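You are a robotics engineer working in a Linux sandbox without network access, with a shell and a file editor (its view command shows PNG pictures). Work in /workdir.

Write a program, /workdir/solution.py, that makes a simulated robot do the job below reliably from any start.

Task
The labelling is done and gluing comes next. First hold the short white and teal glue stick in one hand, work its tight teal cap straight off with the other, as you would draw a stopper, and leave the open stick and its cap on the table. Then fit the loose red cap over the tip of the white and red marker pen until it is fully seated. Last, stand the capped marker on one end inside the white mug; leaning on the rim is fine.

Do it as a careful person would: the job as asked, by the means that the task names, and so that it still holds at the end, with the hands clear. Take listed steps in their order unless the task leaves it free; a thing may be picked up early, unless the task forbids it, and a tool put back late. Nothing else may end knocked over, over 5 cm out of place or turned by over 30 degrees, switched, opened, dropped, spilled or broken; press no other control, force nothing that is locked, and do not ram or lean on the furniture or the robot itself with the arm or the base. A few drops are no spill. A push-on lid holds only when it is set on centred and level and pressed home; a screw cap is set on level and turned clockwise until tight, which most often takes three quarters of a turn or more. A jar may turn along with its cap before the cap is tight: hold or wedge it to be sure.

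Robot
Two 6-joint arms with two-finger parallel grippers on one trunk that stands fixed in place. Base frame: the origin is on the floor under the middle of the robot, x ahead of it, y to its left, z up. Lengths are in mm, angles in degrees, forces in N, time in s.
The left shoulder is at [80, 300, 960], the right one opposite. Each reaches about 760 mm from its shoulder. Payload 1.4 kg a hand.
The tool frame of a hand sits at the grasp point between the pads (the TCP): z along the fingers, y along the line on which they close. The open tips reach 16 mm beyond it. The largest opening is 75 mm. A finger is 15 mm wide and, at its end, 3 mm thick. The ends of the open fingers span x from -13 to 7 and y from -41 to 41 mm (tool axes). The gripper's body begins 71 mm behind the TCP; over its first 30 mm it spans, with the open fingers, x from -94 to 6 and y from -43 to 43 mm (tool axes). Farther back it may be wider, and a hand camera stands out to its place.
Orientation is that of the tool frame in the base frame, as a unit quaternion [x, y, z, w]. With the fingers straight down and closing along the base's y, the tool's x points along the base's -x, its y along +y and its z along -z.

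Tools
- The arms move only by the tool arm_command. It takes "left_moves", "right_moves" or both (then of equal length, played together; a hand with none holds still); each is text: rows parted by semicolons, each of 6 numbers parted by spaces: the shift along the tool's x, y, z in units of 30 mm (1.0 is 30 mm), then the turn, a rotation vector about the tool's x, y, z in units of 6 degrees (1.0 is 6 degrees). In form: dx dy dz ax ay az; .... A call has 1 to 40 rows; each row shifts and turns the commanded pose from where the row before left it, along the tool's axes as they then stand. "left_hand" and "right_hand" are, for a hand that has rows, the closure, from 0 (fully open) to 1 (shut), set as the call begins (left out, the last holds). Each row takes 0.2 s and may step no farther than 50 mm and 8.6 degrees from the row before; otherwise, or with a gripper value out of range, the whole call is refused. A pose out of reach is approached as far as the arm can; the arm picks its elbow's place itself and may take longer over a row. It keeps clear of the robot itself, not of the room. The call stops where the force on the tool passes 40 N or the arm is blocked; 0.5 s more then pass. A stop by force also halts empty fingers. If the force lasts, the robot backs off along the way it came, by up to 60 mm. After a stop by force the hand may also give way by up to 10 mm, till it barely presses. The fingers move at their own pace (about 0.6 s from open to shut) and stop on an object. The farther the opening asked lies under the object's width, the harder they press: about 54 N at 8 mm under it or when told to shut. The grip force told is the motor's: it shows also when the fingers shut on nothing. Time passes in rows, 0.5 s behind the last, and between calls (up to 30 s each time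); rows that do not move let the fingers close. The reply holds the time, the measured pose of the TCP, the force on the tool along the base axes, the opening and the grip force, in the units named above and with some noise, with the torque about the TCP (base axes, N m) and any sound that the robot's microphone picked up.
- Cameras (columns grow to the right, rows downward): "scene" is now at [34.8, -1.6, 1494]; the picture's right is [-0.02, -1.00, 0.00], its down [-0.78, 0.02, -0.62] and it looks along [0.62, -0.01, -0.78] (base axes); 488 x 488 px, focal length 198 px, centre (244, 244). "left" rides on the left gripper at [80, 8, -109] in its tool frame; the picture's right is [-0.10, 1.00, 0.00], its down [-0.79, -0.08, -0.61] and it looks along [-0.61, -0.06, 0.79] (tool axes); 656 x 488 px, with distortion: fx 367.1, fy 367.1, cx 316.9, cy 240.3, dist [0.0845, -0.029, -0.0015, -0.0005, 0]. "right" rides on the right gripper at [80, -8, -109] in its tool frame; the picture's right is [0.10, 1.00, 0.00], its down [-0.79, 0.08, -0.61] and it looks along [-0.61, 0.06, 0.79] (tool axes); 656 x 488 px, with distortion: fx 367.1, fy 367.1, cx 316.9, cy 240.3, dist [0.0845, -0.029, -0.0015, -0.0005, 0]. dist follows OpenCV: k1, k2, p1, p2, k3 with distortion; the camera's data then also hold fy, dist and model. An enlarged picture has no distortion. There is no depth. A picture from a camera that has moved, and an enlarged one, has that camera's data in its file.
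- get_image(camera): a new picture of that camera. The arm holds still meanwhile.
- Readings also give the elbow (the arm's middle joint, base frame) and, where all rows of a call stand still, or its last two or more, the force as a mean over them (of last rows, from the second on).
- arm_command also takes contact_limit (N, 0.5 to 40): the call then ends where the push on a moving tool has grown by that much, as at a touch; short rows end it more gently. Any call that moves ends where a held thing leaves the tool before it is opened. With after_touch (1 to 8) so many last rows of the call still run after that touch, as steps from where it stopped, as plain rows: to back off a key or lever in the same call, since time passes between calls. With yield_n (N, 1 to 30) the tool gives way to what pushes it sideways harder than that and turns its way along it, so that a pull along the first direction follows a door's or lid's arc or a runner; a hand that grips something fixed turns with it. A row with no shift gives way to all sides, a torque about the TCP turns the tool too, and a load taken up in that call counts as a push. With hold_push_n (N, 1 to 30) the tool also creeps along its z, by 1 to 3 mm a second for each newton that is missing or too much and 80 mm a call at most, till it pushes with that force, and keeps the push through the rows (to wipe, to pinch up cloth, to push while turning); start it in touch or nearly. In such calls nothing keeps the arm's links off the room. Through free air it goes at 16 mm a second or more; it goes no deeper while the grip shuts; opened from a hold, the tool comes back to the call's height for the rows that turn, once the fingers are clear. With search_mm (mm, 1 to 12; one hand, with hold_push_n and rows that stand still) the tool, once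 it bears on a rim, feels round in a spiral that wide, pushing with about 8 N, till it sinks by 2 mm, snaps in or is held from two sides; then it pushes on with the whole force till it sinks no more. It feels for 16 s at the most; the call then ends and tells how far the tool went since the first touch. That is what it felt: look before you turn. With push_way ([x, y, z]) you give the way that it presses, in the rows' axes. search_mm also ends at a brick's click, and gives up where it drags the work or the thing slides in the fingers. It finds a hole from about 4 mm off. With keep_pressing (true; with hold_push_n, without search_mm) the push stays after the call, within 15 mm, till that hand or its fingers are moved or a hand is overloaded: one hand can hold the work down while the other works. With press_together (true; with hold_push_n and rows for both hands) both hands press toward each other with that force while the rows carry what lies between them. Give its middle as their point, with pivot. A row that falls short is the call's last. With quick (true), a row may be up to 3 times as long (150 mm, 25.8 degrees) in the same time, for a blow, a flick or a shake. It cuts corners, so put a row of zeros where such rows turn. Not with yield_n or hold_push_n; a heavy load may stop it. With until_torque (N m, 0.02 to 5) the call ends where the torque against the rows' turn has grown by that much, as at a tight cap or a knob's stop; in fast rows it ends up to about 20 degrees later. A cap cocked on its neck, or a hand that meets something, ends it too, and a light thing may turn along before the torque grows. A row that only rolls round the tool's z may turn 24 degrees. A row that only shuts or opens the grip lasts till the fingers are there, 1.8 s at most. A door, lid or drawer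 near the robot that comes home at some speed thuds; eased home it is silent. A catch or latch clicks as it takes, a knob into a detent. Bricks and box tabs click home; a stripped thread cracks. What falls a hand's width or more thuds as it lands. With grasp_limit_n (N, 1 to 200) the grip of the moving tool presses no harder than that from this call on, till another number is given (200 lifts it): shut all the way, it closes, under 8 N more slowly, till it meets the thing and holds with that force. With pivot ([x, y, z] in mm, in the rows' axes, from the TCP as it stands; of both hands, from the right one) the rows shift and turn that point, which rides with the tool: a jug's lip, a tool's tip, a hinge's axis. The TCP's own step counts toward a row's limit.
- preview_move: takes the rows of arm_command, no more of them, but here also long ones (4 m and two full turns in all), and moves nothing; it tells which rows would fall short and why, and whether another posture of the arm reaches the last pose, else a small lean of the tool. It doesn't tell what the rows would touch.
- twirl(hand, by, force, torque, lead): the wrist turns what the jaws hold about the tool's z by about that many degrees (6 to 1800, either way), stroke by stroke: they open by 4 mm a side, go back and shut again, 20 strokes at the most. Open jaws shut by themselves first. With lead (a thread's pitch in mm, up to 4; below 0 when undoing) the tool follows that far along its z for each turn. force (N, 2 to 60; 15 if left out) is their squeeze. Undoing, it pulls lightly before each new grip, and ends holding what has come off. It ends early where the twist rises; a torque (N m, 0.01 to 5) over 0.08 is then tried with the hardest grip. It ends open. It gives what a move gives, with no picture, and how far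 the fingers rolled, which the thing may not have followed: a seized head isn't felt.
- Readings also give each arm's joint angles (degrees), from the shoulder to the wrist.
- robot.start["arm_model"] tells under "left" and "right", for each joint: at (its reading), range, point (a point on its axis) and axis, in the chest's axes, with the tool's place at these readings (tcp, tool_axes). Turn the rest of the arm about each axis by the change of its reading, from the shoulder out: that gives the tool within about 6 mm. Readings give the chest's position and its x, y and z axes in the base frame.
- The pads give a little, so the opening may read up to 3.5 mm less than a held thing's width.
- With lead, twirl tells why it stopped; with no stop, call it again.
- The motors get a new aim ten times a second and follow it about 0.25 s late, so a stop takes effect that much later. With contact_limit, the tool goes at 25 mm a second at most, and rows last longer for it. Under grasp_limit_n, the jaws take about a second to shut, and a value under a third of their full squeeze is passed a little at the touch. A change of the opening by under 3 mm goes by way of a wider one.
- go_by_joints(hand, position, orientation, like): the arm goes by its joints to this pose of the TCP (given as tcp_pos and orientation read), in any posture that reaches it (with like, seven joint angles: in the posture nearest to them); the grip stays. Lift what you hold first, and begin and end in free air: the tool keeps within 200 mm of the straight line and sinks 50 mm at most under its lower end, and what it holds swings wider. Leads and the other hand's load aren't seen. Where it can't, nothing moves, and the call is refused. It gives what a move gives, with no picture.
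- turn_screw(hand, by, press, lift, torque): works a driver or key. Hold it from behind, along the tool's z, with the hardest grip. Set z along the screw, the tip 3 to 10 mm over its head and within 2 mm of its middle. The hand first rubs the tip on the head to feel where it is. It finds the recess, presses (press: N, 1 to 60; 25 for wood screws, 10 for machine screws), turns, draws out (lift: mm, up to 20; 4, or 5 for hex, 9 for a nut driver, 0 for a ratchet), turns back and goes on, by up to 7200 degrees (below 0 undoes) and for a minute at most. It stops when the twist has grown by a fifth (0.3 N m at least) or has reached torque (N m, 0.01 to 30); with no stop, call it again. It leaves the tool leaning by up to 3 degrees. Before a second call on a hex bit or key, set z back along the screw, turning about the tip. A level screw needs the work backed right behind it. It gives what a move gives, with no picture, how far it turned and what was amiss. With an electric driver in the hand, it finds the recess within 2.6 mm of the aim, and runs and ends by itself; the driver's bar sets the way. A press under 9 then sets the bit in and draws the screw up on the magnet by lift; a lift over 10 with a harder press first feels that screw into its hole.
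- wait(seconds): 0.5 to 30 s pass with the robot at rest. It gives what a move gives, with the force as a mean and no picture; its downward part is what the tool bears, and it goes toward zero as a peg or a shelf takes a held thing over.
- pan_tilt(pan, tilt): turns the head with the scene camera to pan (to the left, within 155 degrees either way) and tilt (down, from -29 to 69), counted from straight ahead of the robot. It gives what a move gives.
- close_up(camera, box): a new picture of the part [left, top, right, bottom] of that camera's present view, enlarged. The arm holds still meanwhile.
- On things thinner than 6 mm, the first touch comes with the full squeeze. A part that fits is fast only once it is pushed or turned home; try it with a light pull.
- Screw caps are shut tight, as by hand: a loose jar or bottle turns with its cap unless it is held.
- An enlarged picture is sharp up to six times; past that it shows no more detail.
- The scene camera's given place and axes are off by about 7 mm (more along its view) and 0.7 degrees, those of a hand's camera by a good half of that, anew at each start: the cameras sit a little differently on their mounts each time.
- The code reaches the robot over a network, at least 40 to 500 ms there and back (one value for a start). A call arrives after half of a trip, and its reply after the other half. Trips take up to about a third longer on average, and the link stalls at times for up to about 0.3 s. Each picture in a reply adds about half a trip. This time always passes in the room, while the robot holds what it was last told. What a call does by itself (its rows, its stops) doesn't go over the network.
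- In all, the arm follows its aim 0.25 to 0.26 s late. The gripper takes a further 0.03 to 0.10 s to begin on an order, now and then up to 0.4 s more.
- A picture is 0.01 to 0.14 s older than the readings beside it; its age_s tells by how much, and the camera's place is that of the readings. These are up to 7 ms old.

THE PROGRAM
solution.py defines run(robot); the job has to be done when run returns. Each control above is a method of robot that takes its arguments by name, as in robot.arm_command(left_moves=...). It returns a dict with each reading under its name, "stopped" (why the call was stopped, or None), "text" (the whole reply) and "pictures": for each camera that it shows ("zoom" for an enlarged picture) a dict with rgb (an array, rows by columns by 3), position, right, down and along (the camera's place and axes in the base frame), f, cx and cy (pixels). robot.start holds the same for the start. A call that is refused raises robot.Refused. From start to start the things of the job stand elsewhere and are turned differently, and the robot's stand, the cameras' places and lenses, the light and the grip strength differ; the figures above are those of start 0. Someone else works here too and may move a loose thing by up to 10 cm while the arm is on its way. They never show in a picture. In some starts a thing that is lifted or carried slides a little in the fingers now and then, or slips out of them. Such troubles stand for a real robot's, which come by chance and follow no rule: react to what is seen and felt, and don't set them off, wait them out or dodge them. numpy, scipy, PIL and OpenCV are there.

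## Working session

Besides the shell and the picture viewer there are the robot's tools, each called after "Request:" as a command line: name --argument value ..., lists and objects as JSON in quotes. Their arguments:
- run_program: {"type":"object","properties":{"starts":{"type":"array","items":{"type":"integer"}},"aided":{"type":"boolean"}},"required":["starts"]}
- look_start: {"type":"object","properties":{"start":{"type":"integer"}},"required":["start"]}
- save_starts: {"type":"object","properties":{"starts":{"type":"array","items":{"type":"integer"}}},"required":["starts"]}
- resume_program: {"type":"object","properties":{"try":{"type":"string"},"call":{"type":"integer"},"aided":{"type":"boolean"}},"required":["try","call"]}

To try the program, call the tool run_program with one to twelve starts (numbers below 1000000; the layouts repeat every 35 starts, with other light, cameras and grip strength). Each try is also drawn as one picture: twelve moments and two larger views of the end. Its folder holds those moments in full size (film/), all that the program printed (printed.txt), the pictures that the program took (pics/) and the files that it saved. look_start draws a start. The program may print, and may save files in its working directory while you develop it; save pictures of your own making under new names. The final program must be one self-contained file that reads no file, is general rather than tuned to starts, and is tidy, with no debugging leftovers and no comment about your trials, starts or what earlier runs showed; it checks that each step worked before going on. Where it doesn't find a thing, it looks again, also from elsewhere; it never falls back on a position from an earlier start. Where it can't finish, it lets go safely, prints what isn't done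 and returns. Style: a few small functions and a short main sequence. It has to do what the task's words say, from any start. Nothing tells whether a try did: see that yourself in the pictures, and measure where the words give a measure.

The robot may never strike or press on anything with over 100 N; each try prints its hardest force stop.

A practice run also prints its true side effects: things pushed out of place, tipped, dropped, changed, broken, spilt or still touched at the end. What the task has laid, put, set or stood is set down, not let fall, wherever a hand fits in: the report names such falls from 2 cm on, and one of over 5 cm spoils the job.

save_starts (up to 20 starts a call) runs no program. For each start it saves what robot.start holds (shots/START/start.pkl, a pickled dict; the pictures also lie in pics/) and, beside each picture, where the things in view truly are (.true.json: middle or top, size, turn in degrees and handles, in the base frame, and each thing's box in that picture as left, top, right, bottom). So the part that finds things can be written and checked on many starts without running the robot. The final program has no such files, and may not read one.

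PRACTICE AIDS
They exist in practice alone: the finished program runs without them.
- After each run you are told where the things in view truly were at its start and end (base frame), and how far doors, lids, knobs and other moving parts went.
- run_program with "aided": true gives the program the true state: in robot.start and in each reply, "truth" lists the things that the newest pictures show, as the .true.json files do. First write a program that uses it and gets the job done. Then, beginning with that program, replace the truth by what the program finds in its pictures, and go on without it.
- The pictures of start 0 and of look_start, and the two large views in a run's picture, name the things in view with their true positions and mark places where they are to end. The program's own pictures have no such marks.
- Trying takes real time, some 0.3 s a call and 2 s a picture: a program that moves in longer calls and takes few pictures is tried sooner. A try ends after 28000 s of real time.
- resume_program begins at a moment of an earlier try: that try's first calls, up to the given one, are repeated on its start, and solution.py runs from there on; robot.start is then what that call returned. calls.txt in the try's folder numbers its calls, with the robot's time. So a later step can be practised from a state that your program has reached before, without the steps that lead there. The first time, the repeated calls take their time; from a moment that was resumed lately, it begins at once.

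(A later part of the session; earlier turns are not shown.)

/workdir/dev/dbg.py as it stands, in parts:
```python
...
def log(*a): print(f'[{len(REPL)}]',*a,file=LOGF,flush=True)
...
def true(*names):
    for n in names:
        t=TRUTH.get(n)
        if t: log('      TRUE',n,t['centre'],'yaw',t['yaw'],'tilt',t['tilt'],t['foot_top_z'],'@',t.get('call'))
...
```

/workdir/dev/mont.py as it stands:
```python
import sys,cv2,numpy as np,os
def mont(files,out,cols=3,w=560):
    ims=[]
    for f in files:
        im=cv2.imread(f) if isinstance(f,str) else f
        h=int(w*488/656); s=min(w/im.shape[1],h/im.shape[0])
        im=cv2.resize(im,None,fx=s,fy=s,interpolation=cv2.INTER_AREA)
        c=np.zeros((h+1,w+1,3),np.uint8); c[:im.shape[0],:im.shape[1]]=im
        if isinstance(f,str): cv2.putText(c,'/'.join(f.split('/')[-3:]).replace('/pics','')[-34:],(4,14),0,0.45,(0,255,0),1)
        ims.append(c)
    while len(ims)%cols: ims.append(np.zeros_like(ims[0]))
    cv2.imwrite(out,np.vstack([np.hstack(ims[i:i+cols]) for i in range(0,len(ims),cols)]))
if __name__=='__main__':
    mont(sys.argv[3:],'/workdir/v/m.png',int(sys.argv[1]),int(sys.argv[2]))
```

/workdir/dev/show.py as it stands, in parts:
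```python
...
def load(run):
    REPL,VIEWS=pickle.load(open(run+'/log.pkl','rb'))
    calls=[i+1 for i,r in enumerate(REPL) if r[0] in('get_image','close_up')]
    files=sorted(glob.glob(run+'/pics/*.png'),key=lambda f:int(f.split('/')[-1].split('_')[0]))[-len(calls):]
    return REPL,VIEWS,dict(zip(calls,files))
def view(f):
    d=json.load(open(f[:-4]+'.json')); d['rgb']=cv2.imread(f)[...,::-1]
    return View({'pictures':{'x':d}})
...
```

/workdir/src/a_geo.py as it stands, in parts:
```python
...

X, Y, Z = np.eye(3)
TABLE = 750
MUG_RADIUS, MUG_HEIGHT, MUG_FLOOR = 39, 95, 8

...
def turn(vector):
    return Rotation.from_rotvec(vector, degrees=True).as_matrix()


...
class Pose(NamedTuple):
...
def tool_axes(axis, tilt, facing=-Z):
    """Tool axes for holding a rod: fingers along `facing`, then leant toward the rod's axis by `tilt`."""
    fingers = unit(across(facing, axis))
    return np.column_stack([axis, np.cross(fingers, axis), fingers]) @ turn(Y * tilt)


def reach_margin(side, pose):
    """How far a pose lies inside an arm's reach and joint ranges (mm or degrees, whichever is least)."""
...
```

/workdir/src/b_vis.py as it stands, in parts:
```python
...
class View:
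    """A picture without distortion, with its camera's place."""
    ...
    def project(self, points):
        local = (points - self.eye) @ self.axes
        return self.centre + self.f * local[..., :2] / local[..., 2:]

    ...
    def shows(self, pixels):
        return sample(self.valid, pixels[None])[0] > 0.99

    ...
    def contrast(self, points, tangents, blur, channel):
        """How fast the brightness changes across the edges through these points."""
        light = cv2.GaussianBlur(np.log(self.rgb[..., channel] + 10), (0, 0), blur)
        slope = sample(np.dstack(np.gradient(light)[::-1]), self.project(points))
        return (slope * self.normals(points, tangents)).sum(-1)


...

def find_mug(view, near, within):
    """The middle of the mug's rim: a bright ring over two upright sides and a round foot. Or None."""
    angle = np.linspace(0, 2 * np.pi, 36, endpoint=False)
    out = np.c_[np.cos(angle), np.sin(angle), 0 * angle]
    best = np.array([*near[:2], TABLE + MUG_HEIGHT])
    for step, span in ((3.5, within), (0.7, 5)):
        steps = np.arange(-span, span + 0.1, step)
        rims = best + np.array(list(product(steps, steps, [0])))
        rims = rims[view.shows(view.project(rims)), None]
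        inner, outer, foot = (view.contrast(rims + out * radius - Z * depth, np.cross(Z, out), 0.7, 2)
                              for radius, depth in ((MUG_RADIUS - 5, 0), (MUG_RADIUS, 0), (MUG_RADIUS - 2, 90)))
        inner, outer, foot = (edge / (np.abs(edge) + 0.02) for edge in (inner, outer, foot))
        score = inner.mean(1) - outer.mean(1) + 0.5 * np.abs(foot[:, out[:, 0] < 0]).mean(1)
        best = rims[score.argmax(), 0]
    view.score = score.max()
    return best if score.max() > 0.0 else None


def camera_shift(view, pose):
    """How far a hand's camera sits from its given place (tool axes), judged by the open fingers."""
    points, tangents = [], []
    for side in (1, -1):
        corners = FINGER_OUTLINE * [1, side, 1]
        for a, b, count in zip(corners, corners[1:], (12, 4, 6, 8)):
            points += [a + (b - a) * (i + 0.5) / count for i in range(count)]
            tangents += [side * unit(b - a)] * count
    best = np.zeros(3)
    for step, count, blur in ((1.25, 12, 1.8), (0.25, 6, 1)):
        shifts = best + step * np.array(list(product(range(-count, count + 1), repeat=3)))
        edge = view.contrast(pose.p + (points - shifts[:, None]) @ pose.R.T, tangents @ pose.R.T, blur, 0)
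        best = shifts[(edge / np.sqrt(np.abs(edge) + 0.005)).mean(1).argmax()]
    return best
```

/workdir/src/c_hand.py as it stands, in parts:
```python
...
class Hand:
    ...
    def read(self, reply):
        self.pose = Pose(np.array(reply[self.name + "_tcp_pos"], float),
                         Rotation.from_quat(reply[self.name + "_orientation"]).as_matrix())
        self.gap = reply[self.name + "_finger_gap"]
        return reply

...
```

View /workdir/v/m.png

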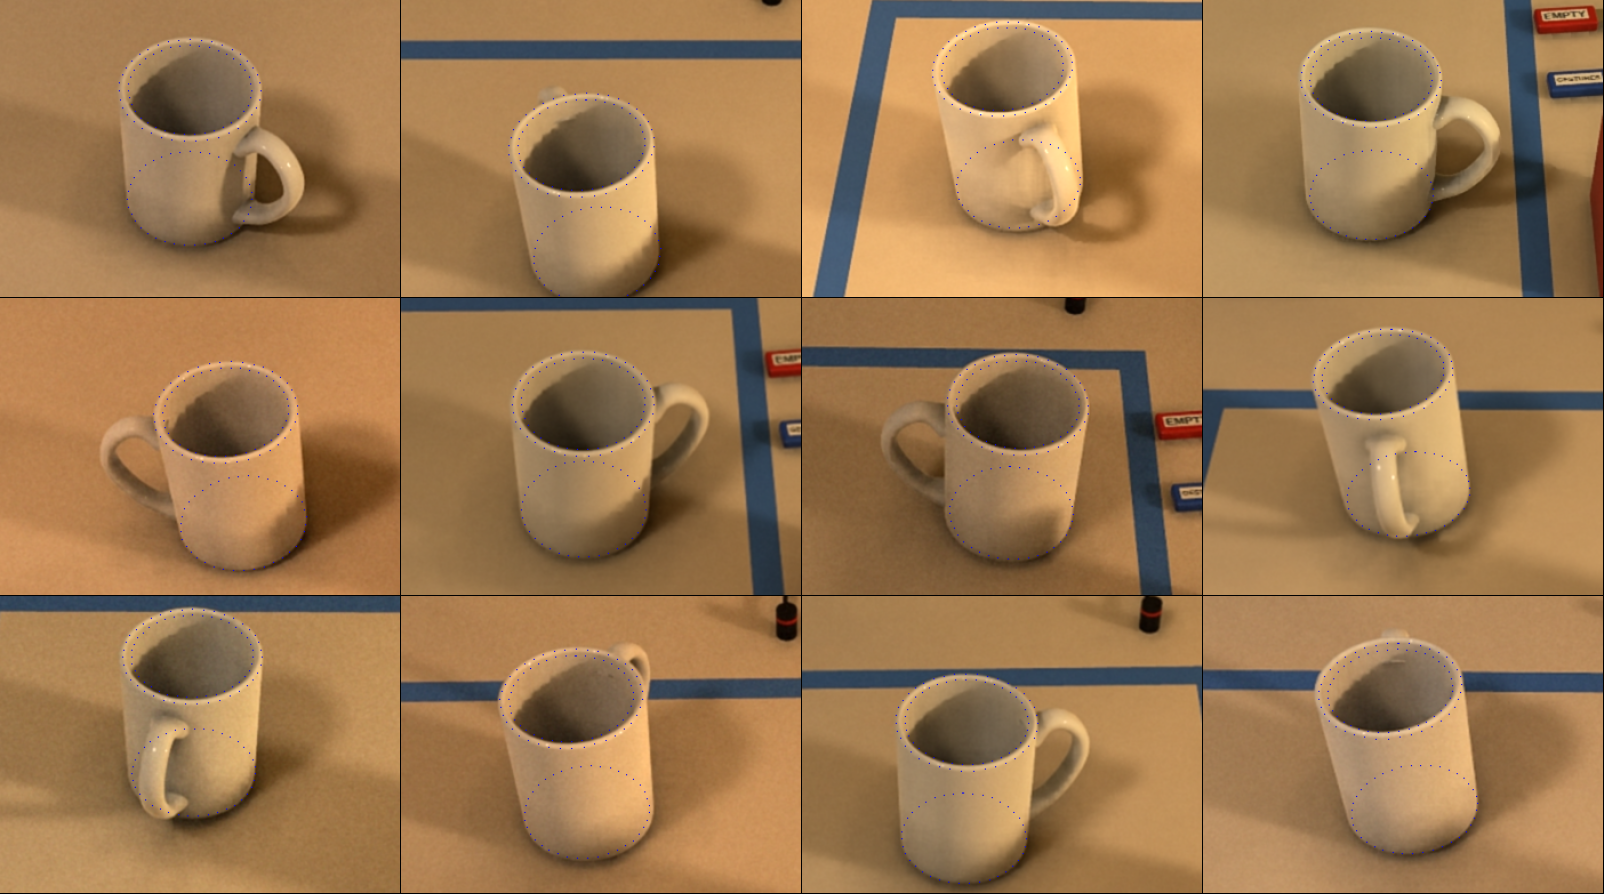

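```bash
cd /workdir && cat > dev/c6.py <<'EOF'
import pickle,json,time
exec(open('src/a_geo.py').read()); exec(open('src/b_vis.py').read())
np.set_printoptions(precision=2,suppress=True,linewidth=200)
def fm(view, near, within, ri, ro, blur, fsign, fr, fd):
    angle = np.linspace(0, 2 * np.pi, 36, endpoint=False)
    out = np.c_[np.cos(angle), np.sin(angle), 0 * angle]
    best = np.array([*near[:2], TABLE + MUG_HEIGHT])
    b = blur*view.f/view.depth(best)
    for step, span in ((3, within), (0.7, 5)):
        steps = np.arange(-span, span + 0.1, step)
        rims = best + np.array(list(product(steps, steps, [0])))
        rims = rims[view.shows(view.project(rims)), None]
        inner, outer, foot = (view.contrast(rims + out * radius - Z * depth, np.cross(Z, out), b, 2)
                              for radius, depth in ((ri, 0), (ro, 0), (fr, fd)))
        inner, outer, foot = (edge / (np.abs(edge) + 0.01) for edge in (inner, outer, foot))
        foot=foot[:, out[:, 0] < 0]
        score = inner.mean(1) - outer.mean(1) + 0.5 * (np.abs(foot) if fsign==0 else fsign*foot).mean(1)
        best = rims[score.argmax(), 0]
    return score.max()
D=[]
for s in (0,2,3,7,9,11,12,13,16,24,29,31):
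    LOG,P=pickle.load(open(f'runs/008_start{s}/log.pkl','rb'))
    v=View({'pictures':{0:P[1][1]}}); k=find_mug(v,[650,50],300)
    D.append((v,View({'pictures':{0:P[3][1]}}),k))
for par in ((34,39,.8,0,37,90),(35,40,.8,0,37,90),(35,40,.8,-1,37,90),(35,40,.8,-1,37,88),(35,40,.8,-1,36,90),(35.5,40.5,.8,-1,37,90),(35,40,1.3,-1,37,90),(35,41,1.0,-1,37,90)):
    print(par); print('  wide',np.array([fm(v,k,10,*par) for v,v3,k in D])); print('  near',np.array([fm(v3,k,10,*par) for v,v3,k in D])); print('  false',np.array([max(fm(v,[900,-250],170,*par),fm(v,[900,400],150,*par)) for v,v3,k in D]))
EOF
python dev/c6.py
```

```text
(34, 39, 0.8, 0, 37, 90)
  wide [2.19 2.18 1.9  1.6  2.24 2.03 2.08 2.14 2.1  1.54 2.24 1.24]
  near [2.03 2.09 1.82 1.51 2.14 1.94 1.89 1.96 1.9  1.48 2.13 1.15]
  false [0.87 0.84 0.86 0.82 0.92 0.86 0.92 0.76 0.97 0.91 0.89 0.78]
(35, 40, 0.8, 0, 37, 90)
  wide [2.26 2.2  2.23 2.18 2.26 2.19 2.23 2.23 2.28 2.06 2.23 2.1 ]
  near [2.15 2.06 2.07 2.02 2.14 2.11 2.08 2.1  2.11 1.94 2.11 1.93]
  false [0.76 0.81 0.83 0.77 0.89 0.83 0.86 0.74 0.92 0.88 0.9  0.79]
(35, 40, 0.8, -1, 37, 90)
  wide [2.14 2.07 2.19 2.16 2.26 2.19 2.23 2.23 2.28 2.06 2.21 2.1 ]
  near [2.07 2.06 2.07 1.98 2.14 2.11 2.08 2.1  2.11 1.94 2.11 1.93]
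  false [0.72 0.7  0.84 0.76 0.68 0.64 0.81 0.65 0.69 0.7  0.89 0.73]
(35, 40, 0.8, -1, 37, 88)
  wide [2.18 2.17 2.15 2.16 2.25 2.2  2.19 2.22 2.26 2.02 2.23 2.08]
  near [2.04 2.08 1.97 1.91 2.13 2.07 2.05 2.06 2.07 1.87 2.1  1.88]
  false [0.65 0.68 0.59 0.71 0.71 0.63 0.75 0.65 0.8  0.74 0.87 0.69]
(35, 40, 0.8, -1, 36, 90)
  wide [2.18 2.12 2.19 2.16 2.26 2.19 2.2  2.22 2.27 2.02 2.21 2.04]
  near [2.05 2.07 1.99 1.96 2.12 2.05 2.05 2.06 2.07 1.84 2.11 1.87]
  false [0.69 0.69 0.82 0.71 0.67 0.62 0.76 0.66 0.73 0.71 0.87 0.73]
(35.5, 40.5, 0.8, -1, 37, 90)
  wide [2.13 1.98 2.22 2.23 2.21 2.21 2.24 2.23 2.29 2.14 2.14 2.2 ]
  near [2.06 1.95 2.1  2.06 2.01 2.12 2.09 2.1  2.14 1.99 2.   2.04]
  false [0.64 0.69 0.84 0.72 0.59 0.63 0.84 0.65 0.76 0.65 0.84 0.75]
(35, 40, 1.3, -1, 37, 90)
  wide [2.07 1.97 2.12 2.09 2.19 2.11 2.17 2.17 2.22 1.97 2.12 1.97]
  near [1.98 1.95 2.   1.94 2.05 2.03 2.02 2.01 2.04 1.9  2.01 1.85]
  false [0.65 0.67 0.76 0.72 0.62 0.63 0.8  0.63 0.67 0.68 0.85 0.64]
(35, 41, 1.0, -1, 37, 90)
  wide [2.1  2.   2.19 2.21 2.16 2.18 2.2  2.21 2.27 2.13 2.08 2.19]
  near [1.97 1.86 2.03 1.99 1.92 2.04 2.02 2.03 2.07 1.95 1.88 1.98]
  false [0.69 0.65 0.78 0.77 0.7  0.64 0.85 0.67 0.74 0.67 0.91 0.74]
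```

```bash
cd /workdir && python - <<'EOF'
import re
s=open('src/b_vis.py').read()
a=s.index('def find_mug'); b=s.index('def camera_shift')
s=s[:a]+'''def mug_rim(view, near, within):
    """The middle of the mug's rim, which shows as a bright ring over a round foot, or None."""
    best = np.array([*near[:2], TABLE + MUG_HEIGHT])
    blur = 0.9 * view.f / view.depth(best)
    for step, span in ((3, within), (0.7, 5)):
        steps = np.arange(-span, span + 0.1, step)
        rims = best + np.array(list(product(steps, steps, [0])))[:, None]
        edges = (view.contrast(rims + CIRCLE * radius - Z * depth, np.cross(Z, CIRCLE), blur, 2)
                 for radius, depth in ((MUG_RADIUS - 5, 0), (MUG_RADIUS, 0), (MUG_RADIUS - 3, MUG_HEIGHT - 6)))
        inner, outer, foot = (edge / (np.abs(edge) + 0.01) for edge in edges)
        score = inner.mean(1) - outer.mean(1) - 0.5 * foot[:, CIRCLE[:, 0] < 0].mean(1)
        best = rims[score.argmax(), 0]
    return best if score.max() > 1.15 else None


'''+s[b:]
open('src/b_vis.py','w').write(s)
s=open('src/a_geo.py').read()
s=s.replace("MUG_RADIUS, MUG_HEIGHT, MUG_FLOOR = 39, 95, 8","MUG_RADIUS, MUG_HEIGHT, MUG_FLOOR = 40.2, 95, 8")
s=s.replace("X, Y, Z = np.eye(3)\n","X, Y, Z = np.eye(3)\nCIRCLE = np.array([[np.cos(angle), np.sin(angle), 0] for angle in np.radians(range(0, 360, 10))])\n")
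open('src/a_geo.py','w').write(s)
EOF
cat > dev/k2.py <<'EOF'
exec(open('src/a_geo.py').read())
def P(side,mouth,off,tilt,roll): 
    return Pose(mouth+Y*side*off, tool_axes(-side*Y,tilt,turn(Y*roll)@-Z))
for z in (860,900,930):
  for rr,rl in ((15,-55),(10,-50),(5,-55)):
    print('z',z,'rolls',rr,rl)
    for x in (360,390,420,450,480,510):
        row=[]
        for y in (-170,-140,-110,-80,-50):
            m=np.array([x,y,z],float)
            r=min(reach_margin(-1,P(-1,m,o,t,rr)) for o in (-25,30,80) for t in (30,45,55))
            l=min(reach_margin(1,P(1,m,o,30,rl)) for o in (35,110,150))
            row.append('%4.0f/%-4.0f'%(r,l))
        print('  x',x,*row)
EOF
python dev/k2.py; python - <<'EOF'
import json
import numpy as np
for s in range(0,35):
    T=json.load(open(f'/workdir/shots/{s}/pics/000_scene.true.json'))['things']
    m=np.array([t for t in T if t['name']=='marker pen'][0]['centre'])
    if s in (0,7,12,24): print(s,m,[(t['name'],(np.array(t.get('centre',t.get('top',[0,0,0])))-m).round().tolist()[:2],np.round(t['size']).tolist(),round(t.get('yaw',0))) for t in T if t['name'] not in('marker pen','glue stick','glue stick cap','marker pen cap')][:14 if s==0 else 0])
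EOF
```

```text
z 860 rolls 15 -55
  x 360   20/-3     16/-1     10/0       2/2      -7/1   
  x 390   17/-1     17/1      11/2       4/4      -4/6   
  x 420   13/1      17/3      13/4       6/6      -2/8   
  x 450    8/3      14/4      14/6       7/7       0/9   
  x 480    2/4       9/6      12/7       9/9       2/11  
  x 510   -6/5       1/7       4/8       7/10      4/12  
z 860 rolls 10 -50
  x 360   21/-6     15/-4      9/-3      2/-1     -7/2   
  x 390   21/-4     16/-2     11/-0      4/2      -4/4   
  x 420   18/-2     17/-0     12/2       6/4      -2/6   
  x 450   13/-0     18/1      13/3       7/5       0/7   
  x 480    8/1      15/3      14/5       9/7       2/9   
  x 510    1/3       8/4      13/6      10/8       4/10  
z 860 rolls 5 -55
  x 360   21/-3     15/-1      9/0       2/2      -6/1   
  x 390   21/-1     16/1      10/2       4/4      -4/6   
  x 420   22/1      17/3      12/4       6/6      -1/8   
  x 450   19/3      18/4      13/6       7/7       1/9   
  x 480   14/4      18/6      14/7       9/9       2/11  
  x 510    8/5      15/7      15/8      10/10      4/12  
z 900 rolls 15 -55
  x 360   13/-3     16/-1     10/0       2/2      -7/3   
  x 390   10/-1     16/1      11/2       4/4      -4/6   
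  x 420    7/1      12/3      13/4       6/6      -2/8   
  x 450    2/3       8/4      11/6       7/7       0/9   
  x 480   -3/4       2/6       5/7       8/9       2/11  
  x 510  -12/5      -7/7      -4/8      -1/10      1/12  
z 900 rolls 10 -50
  x 360   17/-6     15/-4      9/-3      2/-1     -7/2   
  x 390   14/-4     16/-2     11/-0      4/2      -4/4   
  x 420   11/-2     17/-0     12/2       6/4      -2/6   
  x 450    7/-0     14/1      13/3       7/5       0/7   
  x 480    2/1       9/3      13/5       9/7       2/9   
  x 510   -5/3       2/4       6/6       9/8       4/10  
z 900 rolls 5 -55
  x 360   21/-3     15/-1      9/0       2/2      -6/3   
  x 390   19/-1     16/1      10/2       4/4      -4/6   
  x 420   16/1      17/3      12/4       6/6      -1/8   
  x 450   13/3      18/4      13/6       7/7       1/9   
  x 480    8/4      15/6      14/7       9/9       2/11  
  x 510    2/5       9/7      15/8      10/10      4/12  
z 930 rolls 15 -55
  x 360    7/-3     13/-1     10/0       2/2      -7/4   
  x 390    5/-1     10/1      11/2       4/4      -4/6   
  x 420    2/1       7/3      10/4       6/6      -2/8   
  x 450   -3/3       2/4       5/6       7/7       0/9   
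  x 480   -8/4      -4/6      -1/7       2/9       2/11  
  x 510  -25/5     -16/7     -12/8      -9/10    -11/12  
z 930 rolls 10 -50
  x 360   11/-6     15/-4      9/-3      2/-1     -7/2   
  x 390    9/-4     15/-2     11/-0      4/2      -4/4   
  x 420    6/-2     12/-0     12/2       6/4      -2/6   
  x 450    2/-0      9/1      12/3       7/5       0/7   
  x 480   -3/1       4/3       7/5       9/7       2/9   
  x 510  -10/3      -4/4      -1/6       2/8       4/10  
z 930 rolls 5 -55
  x 360   15/-3     15/-1      9/0       2/2      -6/4   
  x 390   13/-1     16/1      10/2       4/4      -4/6   
  x 420   11/1      17/3      12/4       6/6      -1/8   
  x 450    7/3      14/4      13/6       7/7       1/9   
  x 480    3/4      10/6      14/7       9/9       2/11  
  x 510   -3/5       4/7       8/8      10/10      4/12  Traceback (most recent call last):
  File "<stdin>", line 6, in <module>
KeyError: 'size'
```

```bash
cd /workdir && cat > dev/c7.py <<'EOF'
import pickle
exec(open('src/a_geo.py').read()); exec(open('src/b_vis.py').read())
from mont import mont
ims=[]
for s in (0,7,24):
    LOG,P=pickle.load(open(f'runs/008_start{s}/log.pkl','rb'))
    for k in (0,1):
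        v=View({'pictures':{0:P[k][1]}}); ims.append(np.clip(v.rgb[...,::-1]*1.3,0,255).astype(np.uint8))
    l=np.log(v.rgb+6); d=l-np.median(l,axis=(0,1)); odd=(np.ptp(d,axis=2)>0.22)|(d.mean(2)<-0.8)
    ims.append(np.dstack([np.uint8(odd)*255]*3))
mont(ims,'v/m.png',3,420)
EOF
PYTHONPATH=$PYTHONPATH:dev python dev/c7.py
```

```text
(no output)
```

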